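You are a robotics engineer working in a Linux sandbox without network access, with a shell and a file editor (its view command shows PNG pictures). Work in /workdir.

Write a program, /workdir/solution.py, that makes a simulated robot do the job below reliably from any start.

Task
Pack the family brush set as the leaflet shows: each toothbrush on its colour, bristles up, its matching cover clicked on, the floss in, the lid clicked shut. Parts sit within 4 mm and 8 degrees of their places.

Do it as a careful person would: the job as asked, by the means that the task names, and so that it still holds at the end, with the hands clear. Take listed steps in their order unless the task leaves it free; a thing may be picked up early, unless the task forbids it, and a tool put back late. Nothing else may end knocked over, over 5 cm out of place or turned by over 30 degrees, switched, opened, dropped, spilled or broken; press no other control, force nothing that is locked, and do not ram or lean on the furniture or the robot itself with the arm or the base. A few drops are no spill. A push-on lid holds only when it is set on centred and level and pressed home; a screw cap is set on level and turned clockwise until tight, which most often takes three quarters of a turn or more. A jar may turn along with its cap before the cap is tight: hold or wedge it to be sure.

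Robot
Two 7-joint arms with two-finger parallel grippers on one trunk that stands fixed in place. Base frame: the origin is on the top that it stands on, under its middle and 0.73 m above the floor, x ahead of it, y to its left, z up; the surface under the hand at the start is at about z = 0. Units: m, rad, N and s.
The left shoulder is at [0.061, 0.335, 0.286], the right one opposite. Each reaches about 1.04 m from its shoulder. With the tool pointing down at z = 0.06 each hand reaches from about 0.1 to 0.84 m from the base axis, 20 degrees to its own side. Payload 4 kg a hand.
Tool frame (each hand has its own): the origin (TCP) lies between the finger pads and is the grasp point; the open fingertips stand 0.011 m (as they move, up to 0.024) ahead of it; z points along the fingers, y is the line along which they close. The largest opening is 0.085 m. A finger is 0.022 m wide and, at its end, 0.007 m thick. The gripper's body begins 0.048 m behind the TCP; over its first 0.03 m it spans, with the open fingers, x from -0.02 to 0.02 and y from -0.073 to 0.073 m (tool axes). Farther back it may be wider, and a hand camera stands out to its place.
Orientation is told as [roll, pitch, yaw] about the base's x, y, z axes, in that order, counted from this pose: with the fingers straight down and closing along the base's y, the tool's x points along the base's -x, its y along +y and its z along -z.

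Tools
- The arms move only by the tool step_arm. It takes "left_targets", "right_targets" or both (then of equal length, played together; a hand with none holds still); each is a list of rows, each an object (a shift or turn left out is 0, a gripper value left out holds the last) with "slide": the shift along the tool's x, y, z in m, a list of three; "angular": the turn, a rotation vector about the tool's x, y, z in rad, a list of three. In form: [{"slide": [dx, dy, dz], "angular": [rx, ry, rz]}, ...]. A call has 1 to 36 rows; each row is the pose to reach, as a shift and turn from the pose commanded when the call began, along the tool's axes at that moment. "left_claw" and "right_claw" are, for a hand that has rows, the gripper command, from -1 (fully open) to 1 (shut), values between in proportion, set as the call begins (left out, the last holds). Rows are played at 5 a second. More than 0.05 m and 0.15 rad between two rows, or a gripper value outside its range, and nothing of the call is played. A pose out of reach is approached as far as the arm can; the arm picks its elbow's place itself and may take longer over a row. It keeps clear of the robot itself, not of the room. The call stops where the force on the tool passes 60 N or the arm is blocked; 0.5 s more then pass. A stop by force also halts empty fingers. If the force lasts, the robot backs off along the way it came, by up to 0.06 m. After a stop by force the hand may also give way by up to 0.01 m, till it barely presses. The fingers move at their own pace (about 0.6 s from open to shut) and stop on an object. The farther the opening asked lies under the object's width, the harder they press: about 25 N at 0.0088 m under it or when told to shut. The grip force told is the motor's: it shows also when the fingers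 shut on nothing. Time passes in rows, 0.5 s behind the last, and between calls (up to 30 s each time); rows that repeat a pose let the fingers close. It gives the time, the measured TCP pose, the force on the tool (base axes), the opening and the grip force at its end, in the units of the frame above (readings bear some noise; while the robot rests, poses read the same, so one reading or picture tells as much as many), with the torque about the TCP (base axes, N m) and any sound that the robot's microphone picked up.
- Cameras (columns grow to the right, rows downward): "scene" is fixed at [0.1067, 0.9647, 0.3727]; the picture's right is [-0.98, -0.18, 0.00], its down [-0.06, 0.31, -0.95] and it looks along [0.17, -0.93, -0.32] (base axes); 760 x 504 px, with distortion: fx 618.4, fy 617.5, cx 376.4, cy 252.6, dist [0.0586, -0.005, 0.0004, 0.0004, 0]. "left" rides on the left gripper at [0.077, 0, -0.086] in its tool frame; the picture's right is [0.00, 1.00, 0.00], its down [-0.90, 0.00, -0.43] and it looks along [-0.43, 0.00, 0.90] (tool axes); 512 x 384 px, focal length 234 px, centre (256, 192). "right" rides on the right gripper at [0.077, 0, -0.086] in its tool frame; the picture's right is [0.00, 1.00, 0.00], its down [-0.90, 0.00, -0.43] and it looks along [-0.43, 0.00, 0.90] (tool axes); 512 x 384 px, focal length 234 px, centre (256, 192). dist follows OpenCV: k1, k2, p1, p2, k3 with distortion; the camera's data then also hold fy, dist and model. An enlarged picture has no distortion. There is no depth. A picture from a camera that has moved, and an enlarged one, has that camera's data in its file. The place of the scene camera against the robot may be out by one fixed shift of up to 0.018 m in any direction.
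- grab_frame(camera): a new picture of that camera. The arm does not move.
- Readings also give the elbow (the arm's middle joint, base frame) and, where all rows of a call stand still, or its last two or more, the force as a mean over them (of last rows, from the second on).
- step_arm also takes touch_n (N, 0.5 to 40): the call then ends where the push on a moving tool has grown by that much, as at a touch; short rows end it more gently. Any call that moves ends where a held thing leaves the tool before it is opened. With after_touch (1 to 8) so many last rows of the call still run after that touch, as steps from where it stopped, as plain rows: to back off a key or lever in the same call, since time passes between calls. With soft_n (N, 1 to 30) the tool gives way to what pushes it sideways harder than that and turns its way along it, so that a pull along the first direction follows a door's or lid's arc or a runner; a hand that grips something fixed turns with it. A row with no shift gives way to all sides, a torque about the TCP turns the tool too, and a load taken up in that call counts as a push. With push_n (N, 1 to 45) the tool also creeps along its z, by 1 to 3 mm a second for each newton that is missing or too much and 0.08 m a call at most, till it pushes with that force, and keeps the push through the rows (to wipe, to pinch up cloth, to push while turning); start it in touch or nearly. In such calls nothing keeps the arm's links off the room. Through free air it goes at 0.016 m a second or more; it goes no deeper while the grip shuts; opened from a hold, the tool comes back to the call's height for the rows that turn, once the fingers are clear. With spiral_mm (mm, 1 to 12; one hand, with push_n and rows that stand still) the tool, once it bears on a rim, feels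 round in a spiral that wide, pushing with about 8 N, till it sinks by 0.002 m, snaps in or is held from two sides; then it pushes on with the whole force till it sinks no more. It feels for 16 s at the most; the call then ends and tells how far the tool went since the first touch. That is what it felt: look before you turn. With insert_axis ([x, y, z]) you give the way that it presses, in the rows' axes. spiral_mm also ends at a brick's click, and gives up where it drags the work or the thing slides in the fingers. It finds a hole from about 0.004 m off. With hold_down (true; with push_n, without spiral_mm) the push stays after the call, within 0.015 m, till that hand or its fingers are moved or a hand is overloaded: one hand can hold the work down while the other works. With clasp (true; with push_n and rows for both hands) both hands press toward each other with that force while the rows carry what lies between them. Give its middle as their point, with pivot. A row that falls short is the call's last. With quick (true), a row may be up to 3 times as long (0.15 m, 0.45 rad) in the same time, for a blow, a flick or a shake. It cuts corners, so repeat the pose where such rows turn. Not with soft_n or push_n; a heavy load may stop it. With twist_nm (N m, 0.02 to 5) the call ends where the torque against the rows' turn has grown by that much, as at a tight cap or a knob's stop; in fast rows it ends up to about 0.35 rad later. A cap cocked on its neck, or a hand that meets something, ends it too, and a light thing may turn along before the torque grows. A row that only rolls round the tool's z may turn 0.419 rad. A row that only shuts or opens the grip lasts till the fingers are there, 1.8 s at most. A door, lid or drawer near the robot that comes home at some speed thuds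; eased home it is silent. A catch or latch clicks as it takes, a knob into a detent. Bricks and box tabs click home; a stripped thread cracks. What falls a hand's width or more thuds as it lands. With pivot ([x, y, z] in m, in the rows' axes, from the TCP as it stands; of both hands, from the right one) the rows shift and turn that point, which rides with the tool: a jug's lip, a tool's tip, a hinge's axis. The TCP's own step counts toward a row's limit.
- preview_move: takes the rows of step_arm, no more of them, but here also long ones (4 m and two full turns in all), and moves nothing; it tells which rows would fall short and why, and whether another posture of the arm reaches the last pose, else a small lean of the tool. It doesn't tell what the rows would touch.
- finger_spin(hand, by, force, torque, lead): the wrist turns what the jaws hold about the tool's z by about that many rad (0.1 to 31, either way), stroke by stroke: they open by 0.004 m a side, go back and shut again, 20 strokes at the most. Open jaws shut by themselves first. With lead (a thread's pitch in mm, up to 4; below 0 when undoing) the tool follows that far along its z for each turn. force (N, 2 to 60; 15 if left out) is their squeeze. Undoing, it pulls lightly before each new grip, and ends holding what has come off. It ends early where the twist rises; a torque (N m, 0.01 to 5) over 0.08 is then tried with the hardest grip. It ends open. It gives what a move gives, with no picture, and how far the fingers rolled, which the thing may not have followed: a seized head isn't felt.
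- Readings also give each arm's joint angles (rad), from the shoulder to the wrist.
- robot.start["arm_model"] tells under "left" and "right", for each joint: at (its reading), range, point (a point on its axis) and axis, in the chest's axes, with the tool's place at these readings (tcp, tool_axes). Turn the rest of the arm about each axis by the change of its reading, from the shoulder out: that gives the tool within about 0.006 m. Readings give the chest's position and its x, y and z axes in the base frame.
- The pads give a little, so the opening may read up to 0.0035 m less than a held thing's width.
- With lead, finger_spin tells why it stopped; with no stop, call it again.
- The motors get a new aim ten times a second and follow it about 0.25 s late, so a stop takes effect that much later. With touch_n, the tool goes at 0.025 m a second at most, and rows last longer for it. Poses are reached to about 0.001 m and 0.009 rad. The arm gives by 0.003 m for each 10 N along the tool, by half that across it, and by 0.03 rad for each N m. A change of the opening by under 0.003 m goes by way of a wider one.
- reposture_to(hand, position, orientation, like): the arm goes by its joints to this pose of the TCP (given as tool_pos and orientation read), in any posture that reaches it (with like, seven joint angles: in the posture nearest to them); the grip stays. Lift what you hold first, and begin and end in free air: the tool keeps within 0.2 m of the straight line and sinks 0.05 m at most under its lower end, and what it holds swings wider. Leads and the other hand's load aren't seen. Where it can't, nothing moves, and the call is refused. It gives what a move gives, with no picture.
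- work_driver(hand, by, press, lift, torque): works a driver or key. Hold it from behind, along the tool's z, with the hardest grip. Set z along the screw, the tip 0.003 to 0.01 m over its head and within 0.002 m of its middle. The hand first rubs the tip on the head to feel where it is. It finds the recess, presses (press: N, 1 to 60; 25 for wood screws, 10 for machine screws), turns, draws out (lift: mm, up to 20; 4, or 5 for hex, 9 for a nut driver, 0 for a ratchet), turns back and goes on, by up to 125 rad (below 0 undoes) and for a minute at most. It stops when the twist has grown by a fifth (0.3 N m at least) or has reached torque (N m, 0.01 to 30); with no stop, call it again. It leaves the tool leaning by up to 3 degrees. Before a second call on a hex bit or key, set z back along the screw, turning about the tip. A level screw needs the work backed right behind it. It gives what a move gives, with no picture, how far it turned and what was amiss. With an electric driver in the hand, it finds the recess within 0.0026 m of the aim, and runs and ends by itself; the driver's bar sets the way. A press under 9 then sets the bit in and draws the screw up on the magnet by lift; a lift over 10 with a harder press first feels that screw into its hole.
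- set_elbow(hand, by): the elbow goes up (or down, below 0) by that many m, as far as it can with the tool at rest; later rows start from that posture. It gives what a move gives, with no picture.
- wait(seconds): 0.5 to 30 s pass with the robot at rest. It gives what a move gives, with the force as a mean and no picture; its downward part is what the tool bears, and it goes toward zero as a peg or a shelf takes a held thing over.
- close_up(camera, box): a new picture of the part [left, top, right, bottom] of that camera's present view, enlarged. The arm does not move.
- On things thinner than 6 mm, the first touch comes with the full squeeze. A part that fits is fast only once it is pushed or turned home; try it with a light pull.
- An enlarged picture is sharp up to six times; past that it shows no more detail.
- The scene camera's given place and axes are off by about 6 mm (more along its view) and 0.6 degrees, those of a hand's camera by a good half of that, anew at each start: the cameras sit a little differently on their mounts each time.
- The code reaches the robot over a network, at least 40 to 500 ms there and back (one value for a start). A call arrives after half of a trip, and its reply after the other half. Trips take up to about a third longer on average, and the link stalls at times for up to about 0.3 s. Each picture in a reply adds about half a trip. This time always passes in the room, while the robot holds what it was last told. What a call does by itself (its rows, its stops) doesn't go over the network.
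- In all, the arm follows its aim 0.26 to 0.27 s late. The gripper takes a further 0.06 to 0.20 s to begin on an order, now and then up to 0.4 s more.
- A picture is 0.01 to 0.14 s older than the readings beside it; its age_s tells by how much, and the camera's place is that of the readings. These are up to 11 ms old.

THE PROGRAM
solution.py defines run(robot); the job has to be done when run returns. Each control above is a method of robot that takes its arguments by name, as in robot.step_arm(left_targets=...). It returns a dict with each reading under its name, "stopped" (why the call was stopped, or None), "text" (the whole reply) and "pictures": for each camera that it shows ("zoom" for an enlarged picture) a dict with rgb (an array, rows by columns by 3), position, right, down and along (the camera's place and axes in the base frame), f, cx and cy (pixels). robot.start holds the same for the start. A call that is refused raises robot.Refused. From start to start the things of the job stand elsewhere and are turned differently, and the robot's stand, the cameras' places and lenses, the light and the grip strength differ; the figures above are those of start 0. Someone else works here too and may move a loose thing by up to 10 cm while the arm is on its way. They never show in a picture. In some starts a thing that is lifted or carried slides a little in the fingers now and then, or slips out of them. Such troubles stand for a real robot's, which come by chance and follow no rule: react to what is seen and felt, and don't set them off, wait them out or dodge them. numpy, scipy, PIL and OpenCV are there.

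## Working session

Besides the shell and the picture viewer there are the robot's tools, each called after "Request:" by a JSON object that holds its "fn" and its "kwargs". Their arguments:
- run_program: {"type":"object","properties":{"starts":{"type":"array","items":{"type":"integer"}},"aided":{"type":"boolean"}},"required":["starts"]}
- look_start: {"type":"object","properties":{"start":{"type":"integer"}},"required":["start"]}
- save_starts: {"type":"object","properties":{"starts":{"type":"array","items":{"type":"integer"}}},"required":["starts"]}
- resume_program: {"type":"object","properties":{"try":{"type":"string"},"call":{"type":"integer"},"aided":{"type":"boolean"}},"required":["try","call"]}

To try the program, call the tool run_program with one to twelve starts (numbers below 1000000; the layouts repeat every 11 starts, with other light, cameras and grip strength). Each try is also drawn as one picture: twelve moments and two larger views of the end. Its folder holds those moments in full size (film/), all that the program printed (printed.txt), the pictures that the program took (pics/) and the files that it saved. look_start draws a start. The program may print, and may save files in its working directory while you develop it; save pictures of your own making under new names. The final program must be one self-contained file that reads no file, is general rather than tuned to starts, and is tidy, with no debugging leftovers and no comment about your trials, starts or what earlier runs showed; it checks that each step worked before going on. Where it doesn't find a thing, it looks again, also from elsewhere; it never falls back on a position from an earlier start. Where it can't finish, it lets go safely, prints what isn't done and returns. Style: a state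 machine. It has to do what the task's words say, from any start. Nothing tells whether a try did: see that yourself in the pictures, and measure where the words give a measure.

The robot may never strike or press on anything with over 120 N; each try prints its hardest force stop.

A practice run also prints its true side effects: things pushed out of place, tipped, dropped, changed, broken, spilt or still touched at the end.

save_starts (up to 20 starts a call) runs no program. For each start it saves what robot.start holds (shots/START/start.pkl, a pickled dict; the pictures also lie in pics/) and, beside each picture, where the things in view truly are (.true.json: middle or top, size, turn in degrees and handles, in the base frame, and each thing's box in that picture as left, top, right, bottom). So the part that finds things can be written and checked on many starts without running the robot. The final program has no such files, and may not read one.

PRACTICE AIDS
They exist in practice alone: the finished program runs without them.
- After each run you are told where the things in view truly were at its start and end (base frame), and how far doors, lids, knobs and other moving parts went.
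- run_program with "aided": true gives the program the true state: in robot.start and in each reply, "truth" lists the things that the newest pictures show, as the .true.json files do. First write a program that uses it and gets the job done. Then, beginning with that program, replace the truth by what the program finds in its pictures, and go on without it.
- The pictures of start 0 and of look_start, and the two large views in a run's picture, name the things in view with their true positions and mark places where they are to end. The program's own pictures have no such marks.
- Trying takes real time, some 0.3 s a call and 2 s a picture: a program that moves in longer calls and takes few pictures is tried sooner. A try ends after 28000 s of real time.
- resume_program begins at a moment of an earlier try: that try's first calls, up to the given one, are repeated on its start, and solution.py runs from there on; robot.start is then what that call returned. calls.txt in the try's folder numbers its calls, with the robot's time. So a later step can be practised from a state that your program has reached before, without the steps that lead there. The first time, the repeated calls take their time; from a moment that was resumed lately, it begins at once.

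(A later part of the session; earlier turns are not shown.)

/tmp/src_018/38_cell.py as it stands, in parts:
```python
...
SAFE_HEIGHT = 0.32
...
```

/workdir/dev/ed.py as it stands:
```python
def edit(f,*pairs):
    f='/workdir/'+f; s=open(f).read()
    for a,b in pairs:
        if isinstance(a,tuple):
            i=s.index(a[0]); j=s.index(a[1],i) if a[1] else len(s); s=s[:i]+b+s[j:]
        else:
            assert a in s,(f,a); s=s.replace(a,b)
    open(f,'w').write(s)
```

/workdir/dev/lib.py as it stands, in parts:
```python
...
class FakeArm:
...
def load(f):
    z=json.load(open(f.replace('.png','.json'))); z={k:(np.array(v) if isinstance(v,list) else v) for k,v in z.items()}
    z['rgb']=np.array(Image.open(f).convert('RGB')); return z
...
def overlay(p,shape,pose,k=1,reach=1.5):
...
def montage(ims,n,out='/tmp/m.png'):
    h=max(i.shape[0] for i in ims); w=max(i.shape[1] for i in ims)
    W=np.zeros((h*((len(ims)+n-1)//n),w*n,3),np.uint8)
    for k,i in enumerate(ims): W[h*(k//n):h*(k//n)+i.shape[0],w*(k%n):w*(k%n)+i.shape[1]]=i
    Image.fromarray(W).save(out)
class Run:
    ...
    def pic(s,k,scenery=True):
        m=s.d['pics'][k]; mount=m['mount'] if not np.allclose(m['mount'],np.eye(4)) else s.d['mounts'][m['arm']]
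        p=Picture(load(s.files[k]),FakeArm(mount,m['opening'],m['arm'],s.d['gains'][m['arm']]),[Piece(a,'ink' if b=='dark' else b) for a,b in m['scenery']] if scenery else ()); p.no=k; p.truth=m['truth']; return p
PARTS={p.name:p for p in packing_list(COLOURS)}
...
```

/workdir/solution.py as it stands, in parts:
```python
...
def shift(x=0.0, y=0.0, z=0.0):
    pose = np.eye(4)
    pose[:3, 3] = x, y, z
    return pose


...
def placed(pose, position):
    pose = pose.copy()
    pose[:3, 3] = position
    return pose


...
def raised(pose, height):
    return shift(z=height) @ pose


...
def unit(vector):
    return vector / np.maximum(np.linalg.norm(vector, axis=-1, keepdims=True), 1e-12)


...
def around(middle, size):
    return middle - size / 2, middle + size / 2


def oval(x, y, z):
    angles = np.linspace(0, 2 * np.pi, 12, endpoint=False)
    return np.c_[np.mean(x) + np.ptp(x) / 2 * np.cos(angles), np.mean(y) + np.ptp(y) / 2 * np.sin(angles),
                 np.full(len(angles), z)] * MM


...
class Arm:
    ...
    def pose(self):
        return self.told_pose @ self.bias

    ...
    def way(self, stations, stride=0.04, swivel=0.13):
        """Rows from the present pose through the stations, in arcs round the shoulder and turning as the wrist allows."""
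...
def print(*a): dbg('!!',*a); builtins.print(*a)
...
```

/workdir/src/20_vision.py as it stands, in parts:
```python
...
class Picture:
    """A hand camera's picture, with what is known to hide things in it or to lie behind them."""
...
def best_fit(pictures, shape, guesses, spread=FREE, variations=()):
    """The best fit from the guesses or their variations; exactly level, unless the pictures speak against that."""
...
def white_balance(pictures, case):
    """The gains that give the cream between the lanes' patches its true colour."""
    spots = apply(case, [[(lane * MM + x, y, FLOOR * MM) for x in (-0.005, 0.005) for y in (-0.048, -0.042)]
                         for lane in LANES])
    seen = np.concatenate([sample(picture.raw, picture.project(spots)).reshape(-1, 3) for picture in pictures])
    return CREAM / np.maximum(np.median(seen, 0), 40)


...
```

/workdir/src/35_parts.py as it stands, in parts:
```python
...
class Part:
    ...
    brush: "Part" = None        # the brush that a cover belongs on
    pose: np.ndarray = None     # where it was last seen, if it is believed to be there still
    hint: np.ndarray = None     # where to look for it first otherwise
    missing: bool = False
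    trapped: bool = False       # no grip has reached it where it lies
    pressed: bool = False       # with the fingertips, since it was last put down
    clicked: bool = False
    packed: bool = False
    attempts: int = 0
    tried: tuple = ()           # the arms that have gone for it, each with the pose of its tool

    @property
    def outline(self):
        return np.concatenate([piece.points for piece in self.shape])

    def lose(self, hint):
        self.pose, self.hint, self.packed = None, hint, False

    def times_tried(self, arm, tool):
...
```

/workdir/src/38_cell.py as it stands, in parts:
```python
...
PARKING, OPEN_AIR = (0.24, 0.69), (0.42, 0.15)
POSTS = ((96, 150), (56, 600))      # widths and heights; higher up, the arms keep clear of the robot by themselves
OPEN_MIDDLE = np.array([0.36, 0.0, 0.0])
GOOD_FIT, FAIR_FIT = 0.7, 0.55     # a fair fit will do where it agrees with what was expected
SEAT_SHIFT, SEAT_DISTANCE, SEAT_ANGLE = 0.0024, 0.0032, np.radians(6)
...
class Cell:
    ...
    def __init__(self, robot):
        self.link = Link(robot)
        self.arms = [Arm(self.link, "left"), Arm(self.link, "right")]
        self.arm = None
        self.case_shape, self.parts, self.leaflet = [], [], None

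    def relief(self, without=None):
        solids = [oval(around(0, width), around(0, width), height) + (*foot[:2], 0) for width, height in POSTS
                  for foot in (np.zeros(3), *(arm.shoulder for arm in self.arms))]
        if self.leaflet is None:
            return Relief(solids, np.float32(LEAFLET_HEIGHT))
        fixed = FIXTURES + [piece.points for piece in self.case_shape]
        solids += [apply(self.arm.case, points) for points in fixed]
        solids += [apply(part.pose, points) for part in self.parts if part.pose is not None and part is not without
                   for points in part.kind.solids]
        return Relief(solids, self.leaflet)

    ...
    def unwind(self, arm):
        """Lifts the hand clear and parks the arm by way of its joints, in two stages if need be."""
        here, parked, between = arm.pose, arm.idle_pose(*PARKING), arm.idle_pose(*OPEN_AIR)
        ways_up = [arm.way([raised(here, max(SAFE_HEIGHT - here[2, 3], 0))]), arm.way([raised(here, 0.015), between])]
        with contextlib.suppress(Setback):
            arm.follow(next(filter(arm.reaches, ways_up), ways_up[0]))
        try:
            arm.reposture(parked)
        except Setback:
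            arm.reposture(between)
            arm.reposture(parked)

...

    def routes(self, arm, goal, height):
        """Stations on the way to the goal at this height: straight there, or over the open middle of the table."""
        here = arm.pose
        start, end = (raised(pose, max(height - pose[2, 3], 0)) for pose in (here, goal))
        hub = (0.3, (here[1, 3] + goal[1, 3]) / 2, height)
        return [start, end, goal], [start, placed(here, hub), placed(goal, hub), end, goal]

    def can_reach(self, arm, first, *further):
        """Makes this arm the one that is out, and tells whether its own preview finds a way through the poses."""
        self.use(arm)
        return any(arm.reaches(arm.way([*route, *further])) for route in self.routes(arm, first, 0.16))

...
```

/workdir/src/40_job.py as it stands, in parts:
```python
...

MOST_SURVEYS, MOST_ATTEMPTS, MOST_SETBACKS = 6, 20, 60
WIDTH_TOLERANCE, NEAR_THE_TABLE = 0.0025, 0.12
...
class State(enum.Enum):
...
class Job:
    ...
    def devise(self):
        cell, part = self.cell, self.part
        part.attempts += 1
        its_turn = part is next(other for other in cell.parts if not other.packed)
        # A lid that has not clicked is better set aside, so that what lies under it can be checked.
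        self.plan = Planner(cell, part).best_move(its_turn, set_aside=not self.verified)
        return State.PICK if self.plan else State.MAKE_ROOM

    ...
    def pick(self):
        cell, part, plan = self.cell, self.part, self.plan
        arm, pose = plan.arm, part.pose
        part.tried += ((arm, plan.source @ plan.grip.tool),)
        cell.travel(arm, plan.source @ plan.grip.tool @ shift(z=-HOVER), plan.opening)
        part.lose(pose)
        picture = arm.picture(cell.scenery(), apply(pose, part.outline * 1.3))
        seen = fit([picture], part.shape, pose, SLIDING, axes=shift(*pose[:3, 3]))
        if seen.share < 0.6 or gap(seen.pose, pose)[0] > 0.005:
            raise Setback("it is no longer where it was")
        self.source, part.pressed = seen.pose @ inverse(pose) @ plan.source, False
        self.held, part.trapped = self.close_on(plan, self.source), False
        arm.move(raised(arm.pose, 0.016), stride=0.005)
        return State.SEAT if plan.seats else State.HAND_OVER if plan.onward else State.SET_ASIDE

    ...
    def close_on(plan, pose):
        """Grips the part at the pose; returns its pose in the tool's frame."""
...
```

```bash
cd /workdir && grep -v "  step" runs/044_start5008/debug.txt | cut -c1-230 | head -120; tail -1 runs/044_start5008/debug.txt
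```

```text
SURVEY  call 0 t 678
resumed with ['orange brush', 'green brush', 'pink brush', 'blue brush', 'orange cover', 'green cover', 'pink cover']
CALIBRATE  call 16 t 701
  calibrated right 7 [2.9 1.4 1.1] [ 1.5 -1.1 -3.9] [275.3 -30.1  -0.3] yaw 0.1 tilt 0.0 0.901
   unwind left [-0.557, 0.257, 0.737, 1.583, -0.182, 1.37, 0.206] [-1.087, 0.227, 0.028, 1.555, -0.005, 1.361, 0.012] 4
  calibrated left 7 [ 0.9  1.  -3.6] [ 1.   1.6 -3.8] [275.8 -28.9   0.1] yaw 0.2 tilt 0.0 0.937
SEARCH blue cover call 84 t 790
   examine blue cover pics [18, 19, 20] seat[ -1.   -0.5 -14.3] rot [39.2  2.9 -1.7] share 0.80/225 TRUE [347. -71.  28.] yaw -99.0 tilt 50
   examine blue cover pics [21, 22, 23] seat[ -1.3  -0.2 -14.4] rot [29.9 -0.1  0.2] share 0.80/217 TRUE [347. -71.  28.] yaw -99.0 tilt 50
   unwind left [-0.52, 0.267, 0.768, 1.576, -0.188, 1.37, 0.202] [-1.066, 0.23, 0.059, 1.552, -0.016, 1.367, 0.021] 4
   unwind left [0.419, -0.204, 0.747, 1.962, 0.105, 1.185, 0.297] [-1.091, 0.229, 0.026, 1.553, -0.005, 1.361, 0.01] 6
   unwind left [-0.058, -0.03, -0.702, 1.859, 0.082, 1.185, -0.672] [-1.073, 0.229, 0.049, 1.555, -0.01, 1.36, 0.019] 4
!! Could not find a part and measure how it lies (blue cover): it is nowhere to be seen
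RECOVER blue cover call 164 t 901
SEARCH blue cover call 165 t 903
   examine blue cover pics [36, 37, 38] [346.3 -70.7  26.7] yaw 81.3 tilt 49.6 share 0.92/225 TRUE [347. -71.  28.] yaw -99.0 tilt 50
SEARCH floss call 175 t 910
   examine floss pics [42, 43, 44] [145.3 145.6  14.1] yaw 147.5 tilt 13.5 share 0.61/614 TRUE [145. 145.  14.] yaw 147.0 tilt 13
   examine floss pics [45, 46, 47] [345.8 -15.8  14.1] yaw 76.6 tilt 89.1 share 0.30/145 TRUE [145. 145.  14.] yaw 147.0 tilt 13
   examine floss pics [48, 49, 50] [320.3 -20.6  -6.9] yaw -160.2 tilt 95.7 share 0.26/85 TRUE [145. 145.  14.] yaw 147.0 tilt 13
   unwind right [-1.494, -0.274, -2.44, 1.559, -0.035, 1.419, -1.895] [-1.119, 0.229, -0.01, 1.557, 0.003, 1.356, 0.0] 8
   unwind left [-0.408, 0.304, 0.955, 1.574, -0.251, 1.393, 0.279] [-1.086, 0.229, 0.028, 1.555, -0.002, 1.36, 0.014] 5
   examine floss pics [56, 57, 58] [ 236.  -365.1   42.6] yaw -164.3 tilt 76.0 share 0.85/114 TRUE [145. 145.  14.] yaw 147.0 tilt 13
   examine floss pics [59, 60, 61] [ 241.5 -408.3   47.3] yaw -29.4 tilt 95.7 share 0.30/179 TRUE [145. 145.  14.] yaw 147.0 tilt 13
   examine floss pics [62, 63, 64] [145.1 144.5  13.4] yaw 147.4 tilt 13.1 share 0.76/617 TRUE [145. 145.  14.] yaw 147.0 tilt 13
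SEARCH lid call 281 t 1034
   examine lid pics [65, 66, 67] [ 247.6 -381.    44. ] yaw 16.5 tilt 0.0 share 0.96/426 TRUE [ 248. -380.   30.] yaw -164.0 tilt 4
   no plan 0 calls
MAKE_ROOM blue cover call 291 t 1046
!! Could not make room for the hand (blue cover): no grip reaches it
RECOVER blue cover call 291 t 1046
SEARCH blue cover call 292 t 1048
   examine blue cover pics [68, 69, 70] [346.3 -70.9  26.4] yaw 81.3 tilt 49.3 share 0.91/210 TRUE [347. -71.  28.] yaw -99.0 tilt 50
   no plan 0 calls
MAKE_ROOM blue cover call 302 t 1055
   plan right cost 1.5 grip [ 5.  0. 20.] z [0.0, 0.0, -1.0] x [-1.0, 0.0, 0.0] w 12 open 22 to [410.3  10.1  15.4] yaw 90.0 tilt 0.0 (2 calls)
PICK blue brush call 304 t 1055
   pick blue brush pics [71] [-0.8  0.6 -0. ] rot [0. 0. 0.] share 0.77/177 TRUE [339. -30.  26.] yaw -90.0 tilt 0 bias [-0.1  0.2  0.6]
SET_ASIDE blue brush call 313 t 1074
SEARCH blue brush call 319 t 1084
   examine blue brush pics [72, 73, 74] [410.1  10.6  15.2] yaw 90.2 tilt 0.0 share 0.92/829 TRUE [410.  11.  16.] yaw -90.0 tilt 0
   plan right cost 3.3 grip [ 0.  18.2 19.6] z [-0.0, -0.5, -0.87] x [-0.0, -0.87, 0.5] w 36 open 52 to [370.1 130.1  16.7] yaw 30.0 tilt 0.0 (2 calls)
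PICK blue cover call 331 t 1090
   pick blue cover pics [75] [-6.7 -3.4  5.1] rot [ -2.1 -13.5 -11.7] share 0.50/74 TRUE [352. -81.  28.] yaw -127.0 tilt 154 bias [-0.5 -0.3  0.4]
!! Could not take it (blue cover): it is no longer where it was
RECOVER blue cover call 334 t 1097
SEARCH blue cover call 336 t 1100
   examine blue cover pics [76, 77, 78] [351.9 -80.8  26.8] yaw -127.0 tilt 153.5 share 1.00/229 TRUE [352. -81.  28.] yaw -127.0 tilt 154
SEARCH blue brush call 346 t 1106
   examine blue brush pics [79, 80, 81] [410.1  10.5  15.2] yaw 90.2 tilt 0.0 share 0.93/877 TRUE [410.  11.  16.] yaw -90.0 tilt 0
   plan right cost 5.6 grip [ -0.  -13.1 -22.6] z [0.0, 0.5, 0.87] x [0.0, 0.87, -0.5] w 36 open 52 to [370.1 130.1  20.8] yaw 30.0 tilt 105.0 (2 calls)
PICK blue cover call 358 t 1113
   pick blue cover pics [82] [ 0.3  0.1 -0.1] rot [0. 0. 0.] share 0.99/81 TRUE [352. -81.  28.] yaw -127.0 tilt 154 bias [ 0.3 -1.   0.8]
SET_ASIDE blue cover call 367 t 1134
SEARCH blue cover call 373 t 1147
   examine blue cover pics [83, 84, 85] [371.4 126.6  19. ] yaw 30.1 tilt 98.7 share 0.76/288 TRUE [371. 128.  20.] yaw 30.0 tilt 90
   plan right cost 0.6 grip [ 5.  0. 20.] z [0.0, 0.0, -1.0] x [-1.0, 0.0, 0.0] w 12 open 28 SEAT (2 calls)
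PICK blue brush call 385 t 1154
   pick blue brush pics [86] [-0.2 -0.2 -0. ] rot [0.  0.  0.1] share 0.93/308 TRUE [410.  11.  16.] yaw -90.0 tilt 0 bias [-0.3  0.4  0.6]
SEAT blue brush call 394 t 1167
   in hand: chosen [ 0.2 -0.  -0.1] rot [0.  0.1 0. ] ['0.85', '0.82', '0.85', '0.82'] slid [ 0.3 -0.   0.1] rot [0.  0.6 0. ] pic 87 est [339.6 -31.1  55.3] yaw 90.2 tilt 0.4 TRUE [340. -30.  55.] yaw -90.0 tilt 0
VERIFY blue brush call 409 t 1183
   verify blue brush pics [88, 89, 90] seat[1.7 0.8 0.2] rot [0.  0.  0.3] share 0.85/469 TRUE [338. -28.  26.] yaw -90.0 tilt 0
   verify covered orange brush pics [88, 89, 90] seat[2.  0.8 1. ] rot [0.  0.  0.3] share 0.91/402 TRUE [248. -28.  26.] yaw -90.0 tilt 0
   plan right cost 2.7 grip [ -0.  -20.4   5.5] z [0.0, 0.97, -0.26] x [-0.0, -0.26, -0.97] w 36 open 52 to [410.3  10.1  20.3] yaw -0.0 tilt 28.0 (2 calls)
PICK blue cover call 421 t 1188
   pick blue cover pics [91] [-0.2  0.  -0.1] rot [-0.  0.  0.] share 0.64/91 TRUE [371. 128.  20.] yaw 30.0 tilt 90 bias [-0.5  0.6  0. ]
SET_ASIDE blue cover call 430 t 1201
SEARCH blue cover call 435 t 1210
   examine blue cover pics [92, 93, 94] [411.2   8.6  15.6] yaw 0.3 tilt 0.0 share 0.80/353 TRUE [411.   9.  17.] yaw 0.0 tilt 0
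   plan right cost 0.0 grip [ 0.   0.  25.1] z [0.0, 0.0, -1.0] x [-0.0, -1.0, 0.0] w 36 open 52 SEAT (2 calls)
PICK blue cover call 448 t 1220
   pick blue cover pics [95] [ 0. -0. -0.] rot [0.  0.  0.1] share 1.00/111 TRUE [411.   9.  17.] yaw 0.0 tilt 0 bias [-0.2  0.5  0.4]
SEAT blue cover call 456 t 1231
   look_at_brush blue brush pics [96] [ 0.5 -0.   0. ] rot [-0.  0.  0.] share 0.83/166 
   in hand: chosen [ 0.1  0.1 -0. ] rot [-0. -0.  0.] ['1.00', '1.00', '1.00', '1.00'] slid [ 0.1  0.4 -0.4] rot [-0.4 -0.   0. ] pic 97 est [ 312.4 -106.1   57.7] yaw 89.8 tilt 0.0 TRUE [ 313. -106.   59.] yaw 90.0 tilt 0
VERIFY blue cover call 473 t 1250
   verify covered blue brush pics [98, 99, 100] seat[-0.   0.4 -0.1] rot [0.  0.  0.1] share 0.98/456 TRUE [338. -30.  26.] yaw -90.0 tilt 0
   verify covered orange brush pics [98, 99, 100] seat[2.3 0.5 0.7] rot [0.  0.  0.1] share 0.88/462 TRUE [248. -28.  26.] yaw -90.0 tilt 0
calls 483 pics 101 clock 1255.9 real 2210
calls 483 pics 101 clock 1255.9 real 2210
```

```bash
cd /workdir && cat > /tmp/e.py <<'EOF'
from ed import edit
edit('src/38_cell.py',
 ('''POSTS = ((96, 150), (56, 600))      # widths and heights; higher up, the arms keep clear of the robot by themselves
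''','''POSTS = ((96, 150), (56, 600))      # widths and heights; higher up, the arms keep clear of the robot by themselves
CLEAR_OF_POSTS = 0.18
'''),
 ('''        self.arm = None
        self.case_shape''','''        self.feet = [np.zeros(3), *(arm.shoulder * (1, 1, 0) for arm in self.arms)]
        self.arm = None
        self.case_shape'''),
 ('''        solids = [oval(around(0, width), around(0, width), height) + (*foot[:2], 0) for width, height in POSTS
                  for foot in (np.zeros(3), *(arm.shoulder for arm in self.arms))]
''','''        solids = [oval(around(0, width), around(0, width), height) + foot for width, height in POSTS for foot in self.feet]
'''),
 (('''    def routes(self, arm, goal, height):''','''    def can_reach('''),
  '''    def ways_up(self, pose, height):
        """Stations from the pose to the height: straight up or, close to one of the robot's posts, away from it first."""
        rise = max(height - pose[2, 3], 0)
        yield [raised(pose, rise)]
        away = min((pose[:3, 3] * (1, 1, 0) - foot for foot in self.feet), key=np.linalg.norm)
        if (lack := CLEAR_OF_POSTS - np.linalg.norm(away)) > 0.02:
            yield [shift(*lack * unit(away) + lift * Z) @ pose for lift in (min(rise, 0.04), rise)]

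    def routes(self, arm, goal, height):
        """Stations on the way to the goal at this height: straight there, or over the open middle of the table."""
        here = arm.pose
        hub = (0.3, (here[1, 3] + goal[1, 3]) / 2, height)
        for up, down in itertools.product(self.ways_up(here, height), self.ways_up(goal, height)):
            for between in ([], [placed(here, hub), placed(goal, hub)]):
                yield [*up, *between, *down[::-1], goal]

'''),
 ('''        ways_up = [arm.way([raised(here, max(SAFE_HEIGHT - here[2, 3], 0))]), arm.way([raised(here, 0.015), between])]
''','''        ways_up = [*map(arm.way, self.ways_up(here, SAFE_HEIGHT)), arm.way([raised(here, 0.015), between])]
'''))
edit('src/35_parts.py',
 ('''    attempts: int = 0
''','''    attempts: int = 0
    misses: int = 0             # grips in a row that did not hold it
'''))
edit('src/40_job.py',
 ('''MOST_SURVEYS, MOST_ATTEMPTS, MOST_SETBACKS = 6, 20, 60''','''MOST_SURVEYS, MOST_MISSES, MOST_ATTEMPTS, MOST_SETBACKS = 6, 3, 20, 60'''),
 ('''        part.attempts += 1
        its_turn''','''        part.attempts += 1
        if part.misses >= MOST_MISSES:
            part.misses, part.trapped = 0, True
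            return State.MAKE_ROOM
        its_turn'''),
 ('''        self.held, part.trapped = self.close_on(plan, self.source), False
''','''        part.misses += 1
        self.held, part.misses, part.trapped = self.close_on(plan, self.source), 0, False
'''))
EOF
./py /tmp/e.py && ./build && sed -n '/def ways_up/,/def can_reach/p' solution.py && awk 'length>125' src/*.py; (echo "STOP_AFTER=4; UNTIL='floss'"; cat dev/resume.py) >> solution.py; python3 - <<'EOF'
import itertools
L=[l.split() for l in open('/workdir/runs/042_start5010/calls.txt')]
print([(k,len(list(g))) for k,g in itertools.groupby(l[-1] for l in L[574:700])])
EOF
uptime; nproc
```

```text
    def ways_up(self, pose, height):
        """Stations from the pose to the height: straight up or, close to one of the robot's posts, away from it first."""
        rise = max(height - pose[2, 3], 0)
        yield [raised(pose, rise)]
        away = min((pose[:3, 3] * (1, 1, 0) - foot for foot in self.feet), key=np.linalg.norm)
        if (lack := CLEAR_OF_POSTS - np.linalg.norm(away)) > 0.02:
            yield [shift(*lack * unit(away) + lift * Z) @ pose for lift in (min(rise, 0.04), rise)]

    def routes(self, arm, goal, height):
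        """Stations on the way to the goal at this height: straight there, or over the open middle of the table."""
        here = arm.pose
        hub = (0.3, (here[1, 3] + goal[1, 3]) / 2, height)
        for up, down in itertools.product(self.ways_up(here, height), self.ways_up(goal, height)):
            for between in ([], [placed(here, hub), placed(goal, hub)]):
                yield [*up, *between, *down[::-1], goal]

    def can_reach(self, arm, first, *further):
[('close_up', 1), ('preview_move', 1), ('step_arm', 1), ('preview_move', 9), ('step_arm', 1), ('close_up', 1), ('step_arm', 5), ('set_elbow', 1), ('preview_move', 91), ('step_arm', 3), ('preview_move', 8), ('step_arm', 1), ('close_up', 1), ('set_elbow', 1), ('preview_move', 1)]
 23:01:29 up 10:48,  0 users,  load average: 0.00, 0.00, 0.00
2
```

Request:
{"fn": "resume_program", "kwargs": {"try": "042_start5010", "call": 575, "aided": true}}

```text
start 5010: the program ran to its end; ended at 1767 s after 732 calls; force stops 0; side effects: none; picture: runs/045_start5010/film.png
truly, at the start (base frame, m): blue toothbrush middle [0.265, 0.329, 0.026], turned -90.0 degrees; pink toothbrush middle [0.365, 0.329, 0.026], turned -90.0 degrees; green toothbrush middle [0.215, 0.329, 0.026], turned -90.0 degrees; orange toothbrush middle [0.315, 0.329, 0.026], turned -90.0 degrees; floss dispenser middle [0.161, 0.242, 0.017], turned -150.0 degrees; blue head cover middle [0.187, -0.12, 0.017], turned 5.0 degrees; pink head cover middle [0.181, 0.354, 0.017], turned -69.0 degrees; green head cover middle [0.334, 0.209, 0.017], turned -13.0 degrees; orange head cover middle [0.466, 0.192, 0.011], turned -65.0 degrees; brush case lid middle [0.36, -0.22, 0.032], turned -85.0 degrees; brush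 case middle [0.275, 0.07, 0.019], turned -90.0 degrees; brush set board middle [0.31, 0.07, 0.012], turned -90.0 degrees; brush set leaflet middle [0.61, 0.059, 0.133], turned -90.0 degrees; slip printer middle [0.425, 0.84, 0.064], turned -90.0 degrees; blue plug middle [0.258, 0.772, 0.006], turned -90.0 degrees
truly, at the end (base frame, m): blue toothbrush middle [0.338, 0.07, 0.026], turned -90.0 degrees; pink toothbrush middle [0.308, 0.069, 0.026], turned -90.0 degrees; green toothbrush middle [0.278, 0.068, 0.026], turned -90.0 degrees; orange toothbrush middle [0.248, 0.07, 0.026], turned -90.0 degrees; floss dispenser middle [0.121, 0.284, 0.009], turned -169.0 degrees; blue head cover middle [0.338, -0.007, 0.028], turned 91.0 degrees; pink head cover middle [0.307, -0.008, 0.028], turned 90.0 degrees; green head cover middle [0.278, -0.008, 0.028], turned -90.0 degrees; orange head cover middle [0.247, -0.006, 0.028], turned 90.0 degrees; brush case lid middle [0.36, -0.22, 0.032], turned -85.0 degrees; brush set leaflet middle [0.61, 0.059, 0.133], turned -90.0 degrees; brush set board middle [0.31, 0.07, 0.012], turned -90.0 degrees; brush case middle [0.275, 0.07, 0.019], turned -90.0 degrees
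Could not find a part and measure how it lies (floss): it is nowhere to be seen
Could not find a part and measure how it lies (floss): the right arm has no free way
Could not find a part and measure how it lies (floss): it is nowhere to be seen
Could not find a part and measure how it lies (floss): it is nowhere to be seen
```

```bash
cd /workdir && grep -v "  step" runs/045_start5010/debug.txt | cut -c1-260 | awk '/preview/{n++; if(n>14) next} !/preview/{n=0} {print}' | head -150; tail -1 runs/045_start5010/debug.txt
```

```text
SURVEY  call 0 t 829
   unwind left [0.489, -0.209, 0.796, 1.953, 0.11, 1.196, 0.276] [-1.086, 0.227, 0.031, 1.557, -0.005, 1.356, 0.012] 6
   unwind left [-0.059, -0.031, -0.705, 1.843, 0.075, 1.206, -0.668] [-1.087, 0.229, 0.028, 1.557, -0.007, 1.358, 0.017] 5
resumed with ['orange brush', 'green brush', 'pink brush', 'blue brush', 'orange cover', 'green cover', 'pink cover', 'blue cover']
CALIBRATE  call 24 t 870
  calibrated right 7 [ 1.6 -2.2  0.9] [1.3 3.4 1.6] [275.1  70.   -0. ] yaw -0.1 tilt 0.0 0.871
   unwind left [-0.29, 0.25, -0.853, 2.222, 0.037, 0.812, 1.909] [-1.084, 0.227, 0.037, 1.555, -0.014, 1.36, 0.019] 9
  calibrated left 7 [-1.  -1.5 -2.6] [ 1.4  6.7 -9.4] [274.9  68.9   0.2] yaw 0.0 tilt 0.0 0.849
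SEARCH floss call 93 t 989
      preview 98 ['right_targets'] (row 32: the arm would meet the other arm; short by 0.008 m and 0.0 rad; another posture of the arm reaches the last pos
      preview 99 ['right_targets'] (row 33: the arm would meet the other arm; short by 0.009 m and 0.0 rad; another posture of the arm reaches the last pos
      preview 100 ['right_targets'] (row 34: the arm would meet the other arm; short by 0.064 m and 0.0 rad; another posture of the arm reaches the last pos
      preview 101 ['right_targets'] (row 35: the arm would meet the other arm; short by 0.062 m and 0.0 rad; another posture of the arm reaches the last pos
      preview 102 ['right_targets'] (row 33: the arm would meet the other arm; short by 0.014 m and 0.0 rad; another posture of the arm reaches the last pos
      preview 103 ['right_targets'] (row 34: the arm would meet the other arm; short by 0.013 m and 0.0 rad; another posture of the arm reaches the last pos
   examine floss pics [18, 19, 20] [120.6 284.2   8.3] yaw -169.3 tilt 0.0 share 0.52/623 TRUE [121. 284.   9.] yaw -169.0 tilt 0
      preview 115 ['right_targets'] (row 9: the arm would meet the robot's body; short by 0.004 m and 0.0 rad; another posture of the arm reaches the last p
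      preview 120 ['right_targets'] (row 3: the arm would meet the robot's body; short by 0.004 m and 0.0 rad; no clear posture reaches the last pose from h
   examine floss pics [24, 25, 26] [329.3  82.9  21. ] yaw 179.8 tilt 153.7 share 0.31/255 TRUE [121. 284.   9.] yaw -169.0 tilt 0
   unwind left [-0.468, 0.265, 0.838, 1.585, -0.199, 1.377, 0.222] [-1.086, 0.229, 0.03, 1.555, -0.005, 1.36, 0.012] 5
   examine floss pics [27, 28, 29] [185.4 435.8  -1.6] yaw -91.2 tilt 84.2 share 0.52/218 TRUE [121. 284.   9.] yaw -169.0 tilt 0
   unwind right [-1.473, -0.278, -2.416, 1.559, -0.04, 1.417, -1.888] [-1.121, 0.23, -0.016, 1.552, 0.007, 1.361, -0.007] 9
   examine floss pics [35, 36, 37] [222.2  65.7   9. ] yaw -89.3 tilt 93.5 share 0.71/162 TRUE [121. 284.   9.] yaw -169.0 tilt 0
   examine floss pics [38, 39, 40] [280.4  73.9  10.9] yaw 96.6 tilt 96.0 share 0.29/95 TRUE [121. 284.   9.] yaw -169.0 tilt 0
   examine floss pics [41, 42, 43] [316.3  74.4   7.7] yaw 76.5 tilt 81.4 share 0.60/13 TRUE [121. 284.   9.] yaw -169.0 tilt 0
   examine floss pics [44, 45, 46] [554.9 162.1   5.4] yaw 89.0 tilt 162.3 share 0.33/217 TRUE [121. 284.   9.] yaw -169.0 tilt 0
   unwind right [-0.086, -0.03, -0.73, 1.848, 0.08, 1.196, -0.674] [-1.084, 0.229, 0.035, 1.555, -0.01, 1.358, 0.012] 5
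      preview 277 ['left_targets'] (row 6: joint 4 at its end (1 is at the shoulder); short by 0.015 m and 0.0 rad; another posture of the arm reaches the 
   examine floss pics [60, 61, 62] [522.7 215.2 -14.4] yaw -40.9 tilt 91.0 share 0.58/144 TRUE [121. 284.   9.] yaw -169.0 tilt 0
   examine floss pics [63, 64, 65] [526.3 242.2   5.2] yaw -97.3 tilt 86.9 share 0.37/307 TRUE [121. 284.   9.] yaw -169.0 tilt 0
!! Could not find a part and measure how it lies (floss): it is nowhere to be seen
RECOVER floss call 290 t 1258
SEARCH floss call 292 t 1263
   unwind right [-0.424, 0.286, 0.925, 1.587, -0.23, 1.388, 0.257] [-1.087, 0.23, 0.031, 1.553, -0.01, 1.363, 0.005] 5
      preview 305 ['right_targets'] (row 3: the arm would meet the robot's body; short by 0.009 m and 0.0 rad; no clear posture reaches the last pose from h
      preview 306 ['right_targets'] (row 7: the arm would meet the robot's body; short by 0.006 m and 0.0 rad; no clear posture reaches the last pose from h
      preview 307 ['right_targets'] (row 4: the arm would meet the robot's body; short by 0.007 m and 0.0 rad; no clear posture reaches the last pose from h
      preview 308 ['right_targets'] (row 8: the arm would meet the robot's body; short by 0.007 m and 0.0 rad; no clear posture reaches the last pose from h
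      preview 309 ['right_targets'] (row 4: the arm would meet the other arm; short by 0.01 m and 0.0 rad; no clear posture reaches the last pose from here;
      preview 310 ['right_targets'] (row 8: the arm would meet the other arm; short by 0.01 m and 0.0 rad; no clear posture reaches the last pose from here;
      preview 311 ['right_targets'] (row 5: the arm would meet the robot's body; short by 0.007 m and 0.0 rad; no clear posture reaches the last pose from h
      preview 312 ['right_targets'] (row 9: the arm would meet the robot's body; short by 0.008 m and 0.0 rad; no clear posture reaches the last pose from h
      preview 313 ['right_targets'] (row 4: the arm would meet the other arm; short by 0.011 m and 0.0 rad; no clear posture reaches the last pose from here
      preview 314 ['right_targets'] (row 8: the arm would meet the other arm; short by 0.013 m and 0.0 rad; no clear posture reaches the last pose from here
      preview 315 ['right_targets'] (row 5: the arm would meet the robot's body; short by 0.007 m and 0.0 rad; no clear posture reaches the last pose from h
      preview 316 ['right_targets'] (row 9: the arm would meet the robot's body; short by 0.009 m and 0.0 rad; no clear posture reaches the last pose from h
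      preview 317 ['right_targets'] (row 5: the arm would meet the other arm; short by 0.012 m and 0.0 rad; no clear posture reaches the last pose from here
      preview 318 ['right_targets'] (row 9: the arm would meet the other arm; short by 0.016 m and 0.0 rad; no clear posture reaches the last pose from here
      NOWAY from [[-0.4726, 0.8644, -0.1714, 0.2473], [0.8107, 0.5027, 0.3, 0.269], [0.3455, 0.0028, -0.9384, 0.0866], [0.0, 0.0, 0.0, 1.0]] to [[-0.4697, 0.866, -0.1714, 0.1516], [0.8135, 0.5, 0.297, 0.3056], [0.3429, 0.0, -0.9394, 0.0886], [0.0, 0.0, 0.0, 1.
!! Could not find a part and measure how it lies (floss): the right arm has no free way
RECOVER floss call 388 t 1288
SEARCH floss call 390 t 1324
   examine floss pics [70, 71, 72] [120.6 284.2   8.4] yaw -169.1 tilt 0.0 share 0.51/621 TRUE [121. 284.   9.] yaw -169.0 tilt 0
   examine floss pics [73, 74, 75] [341.8  83.3   5.8] yaw -19.4 tilt 86.0 share 0.26/131 TRUE [121. 284.   9.] yaw -169.0 tilt 0
   examine floss pics [76, 77, 78] [183.9 436.3  -3. ] yaw -90.2 tilt 75.8 share 0.53/188 TRUE [121. 284.   9.] yaw -169.0 tilt 0
   unwind right [-0.574, 0.26, 0.716, 1.585, -0.176, 1.365, 0.192] [-1.082, 0.223, 0.04, 1.559, -0.012, 1.354, 0.01] 4
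   examine floss pics [84, 85, 86] seat[ 2.2  3.4 -6.5] rot [179.7   0.1  -0.4] share 0.71/161 TRUE [121. 284.   9.] yaw -169.0 tilt 0
   examine floss pics [87, 88, 89] [321.   75.7   2.6] yaw 86.1 tilt 70.5 share 0.63/71 TRUE [121. 284.   9.] yaw -169.0 tilt 0
   examine floss pics [90, 91, 92] [299.6  82.   22.9] yaw -1.5 tilt 150.7 share 0.34/280 TRUE [121. 284.   9.] yaw -169.0 tilt 0
   examine floss pics [93, 94, 95] [545.5 158.6  30. ] yaw 3.1 tilt 89.8 share 0.36/257 TRUE [121. 284.   9.] yaw -169.0 tilt 0
!! Could not find a part and measure how it lies (floss): it is nowhere to be seen
RECOVER floss call 552 t 1535
SEARCH floss call 554 t 1540
      preview 555 ['right_targets'] (row 23: the arm would meet the other arm; short by 0.028 m and 0.0 rad; no clear posture reaches the last pose from her
      preview 556 ['right_targets'] (row 35: the arm would meet the other arm; short by 0.025 m and 0.0 rad; no clear posture reaches the last pose from her
   examine floss pics [112, 113, 114] [120.5 284.2   8.4] yaw -169.2 tilt 0.0 share 0.51/624 TRUE [121. 284.   9.] yaw -169.0 tilt 0
      preview 567 ['right_targets'] (row 3: the arm would meet the other arm; short by 0.029 m and 0.0 rad; another posture of the arm reaches the last pose
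   examine floss pics [118, 119, 120] [329.2  83.9  20.9] yaw 178.7 tilt 153.9 share 0.30/261 TRUE [121. 284.   9.] yaw -169.0 tilt 0
   examine floss pics [121, 122, 123] [179.1 434.7   1.4] yaw -90.0 tilt 76.2 share 0.48/244 TRUE [121. 284.   9.] yaw -169.0 tilt 0
   examine floss pics [129, 130, 131] seat[ 3.1  3.6 -4.9] rot [-177.3   -0.3   24.8] share 0.65/187 TRUE [121. 284.   9.] yaw -169.0 tilt 0
   examine floss pics [132, 133, 134] seat[ 2.5  2.7 -3.4] rot [177.6   3.7 -15.8] share 0.91/70 TRUE [121. 284.   9.] yaw -169.0 tilt 0
   examine floss pics [135, 136, 137] seat[ 1.8  3.5 -3.5] rot [-177.4    0.9   13.2] share 0.61/186 TRUE [121. 284.   9.] yaw -169.0 tilt 0
   examine floss pics [138, 139, 140] [313.9  84.7   5.6] yaw -89.9 tilt 0.0 share 0.14/283 TRUE [121. 284.   9.] yaw -169.0 tilt 0
   examine floss pics [141, 142, 143] [522.2 158.8   2.5] yaw -90.9 tilt 101.7 share 0.41/286 TRUE [121. 284.   9.] yaw -169.0 tilt 0
      preview 723 ['left_targets'] (row 6: joint 4 at its end (1 is at the shoulder); short by 0.009 m and 0.0 rad; another posture of the arm reaches the 
   examine floss pics [157, 158, 159] [522.6 228.1  -8.3] yaw -96.1 tilt 152.5 share 0.51/72 TRUE [121. 284.   9.] yaw -169.0 tilt 0
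!! Could not find a part and measure how it lies (floss): it is nowhere to be seen
RECOVER floss call 726 t 1762
calls 728 pics 160 clock 1767.0 real 1975
calls 728 pics 160 clock 1767.0 real 1975
```

```bash
cd /workdir && cat > /tmp/v.py <<'EOF'
from lib import *
ims=[]
for n,ks in ((45,[18,19,20]),(44,[42,43,44])):
    R=Run(n); l=next(l for l in R.log if l['pics']==ks)
    ps=[R.pic(k) for k in ks]; sh=PARTS['floss'].shape
    ims+=[overlay(p,sh,l['pose']) for p in ps]
    ims+=[np.dstack([(p.likeness('white')*255).astype(np.uint8),(p.likeness('white')*255).astype(np.uint8),(p.likeness('ink')*255).astype(np.uint8)]) for p in ps]
    print(ps[0].arm.gains)
montage(ims,3)
EOF
./py /tmp/v.py
```

```text
[1.48 1.69 1.71]
[1.32 1.49 1.57]
```

View /tmp/m.png

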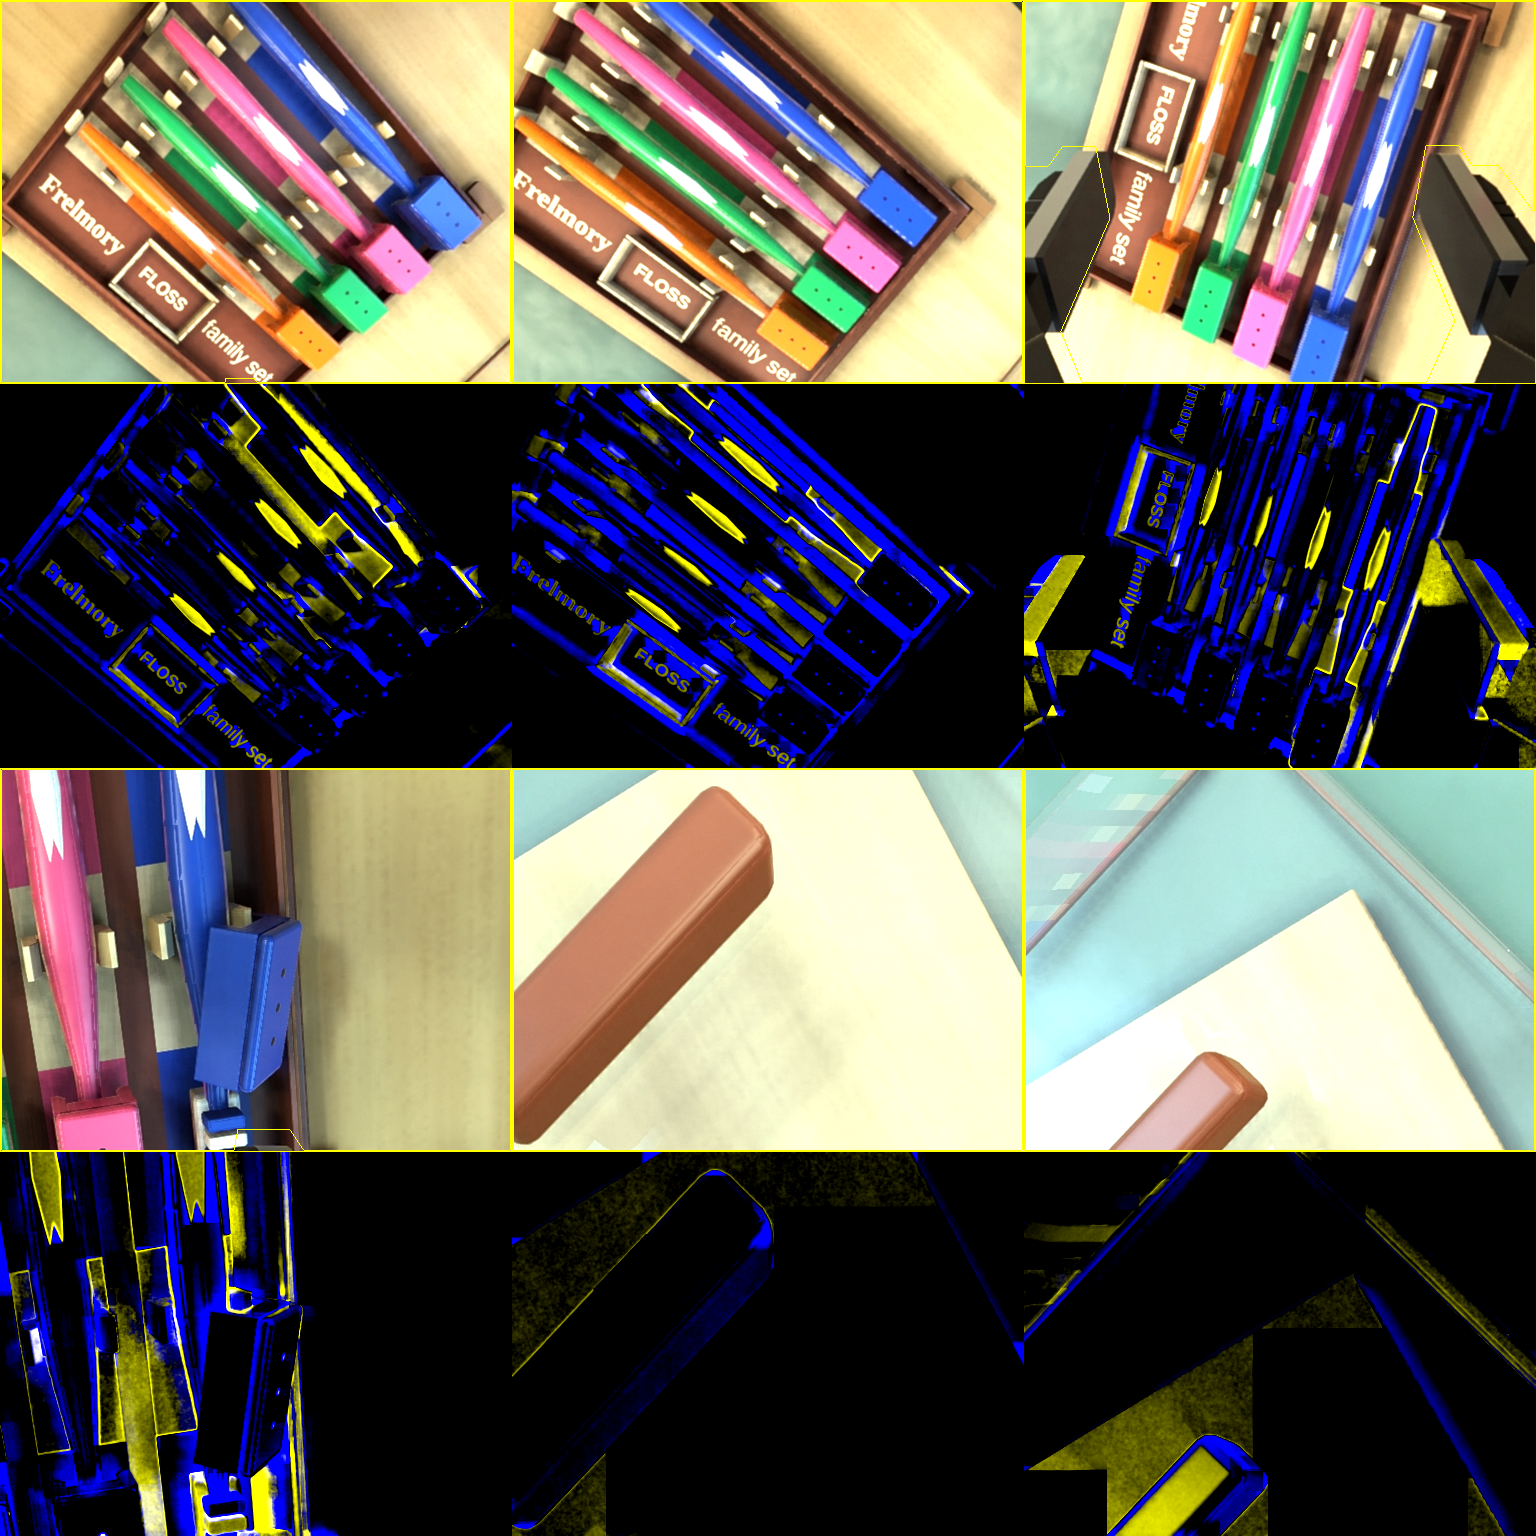

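```bash
cd /workdir && cat > /tmp/v.py <<'EOF'
from lib import *
ims=[]
for n,st,ks in ((45,5010,[18,19,20]),(44,5008,[42,43,44])):
    R=Run(n); print(len(R.files),len(R.d['pics'])); R.files=R.files[-len(R.d['pics']):]
    l=next(l for l in R.log if l['pics']==ks); sh=PARTS['floss'].shape
    arm=R.d['pics'][ks[0]]['arm']
    files=sorted(glob.glob(f'/workdir/runs/042_start{st}/pics/*_zoom.png'),key=lambda f:int(f.split('/')[-1].split('_')[0]))[:14]
    files=files[:7] if arm=='right' else files[7:]
    g0=white_balance([Picture(load(f),FakeArm(R.d['mounts'][arm])) for f in files],R.d['cases'][arm])
    for g in (R.d['gains'][arm],g0):
        R.d['gains'][arm]=g; ps=[R.pic(k) for k in ks]
        print(n,arm,g,best_fit(ps,sh,[l['pose']]).share)
    ims+=[overlay(p,sh,l['pose']) for p in ps]
    ims+=[np.dstack([(p.likeness('white')*255).astype(np.uint8),(p.likeness('white')*255).astype(np.uint8),(p.likeness('ink')*255).astype(np.uint8)]) for p in ps]
montage(ims,3)
EOF
./py /tmp/v.py
```

```text
164 160
45 right [1.48 1.69 1.71] 0.521669341894061
45 right [0.9  0.96 1.04] 0.9582664526484751
105 101
44 left [1.32 1.49 1.57] 0.6140065146579805
44 left [0.81 0.87 0.99] 0.8615635179153095
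```

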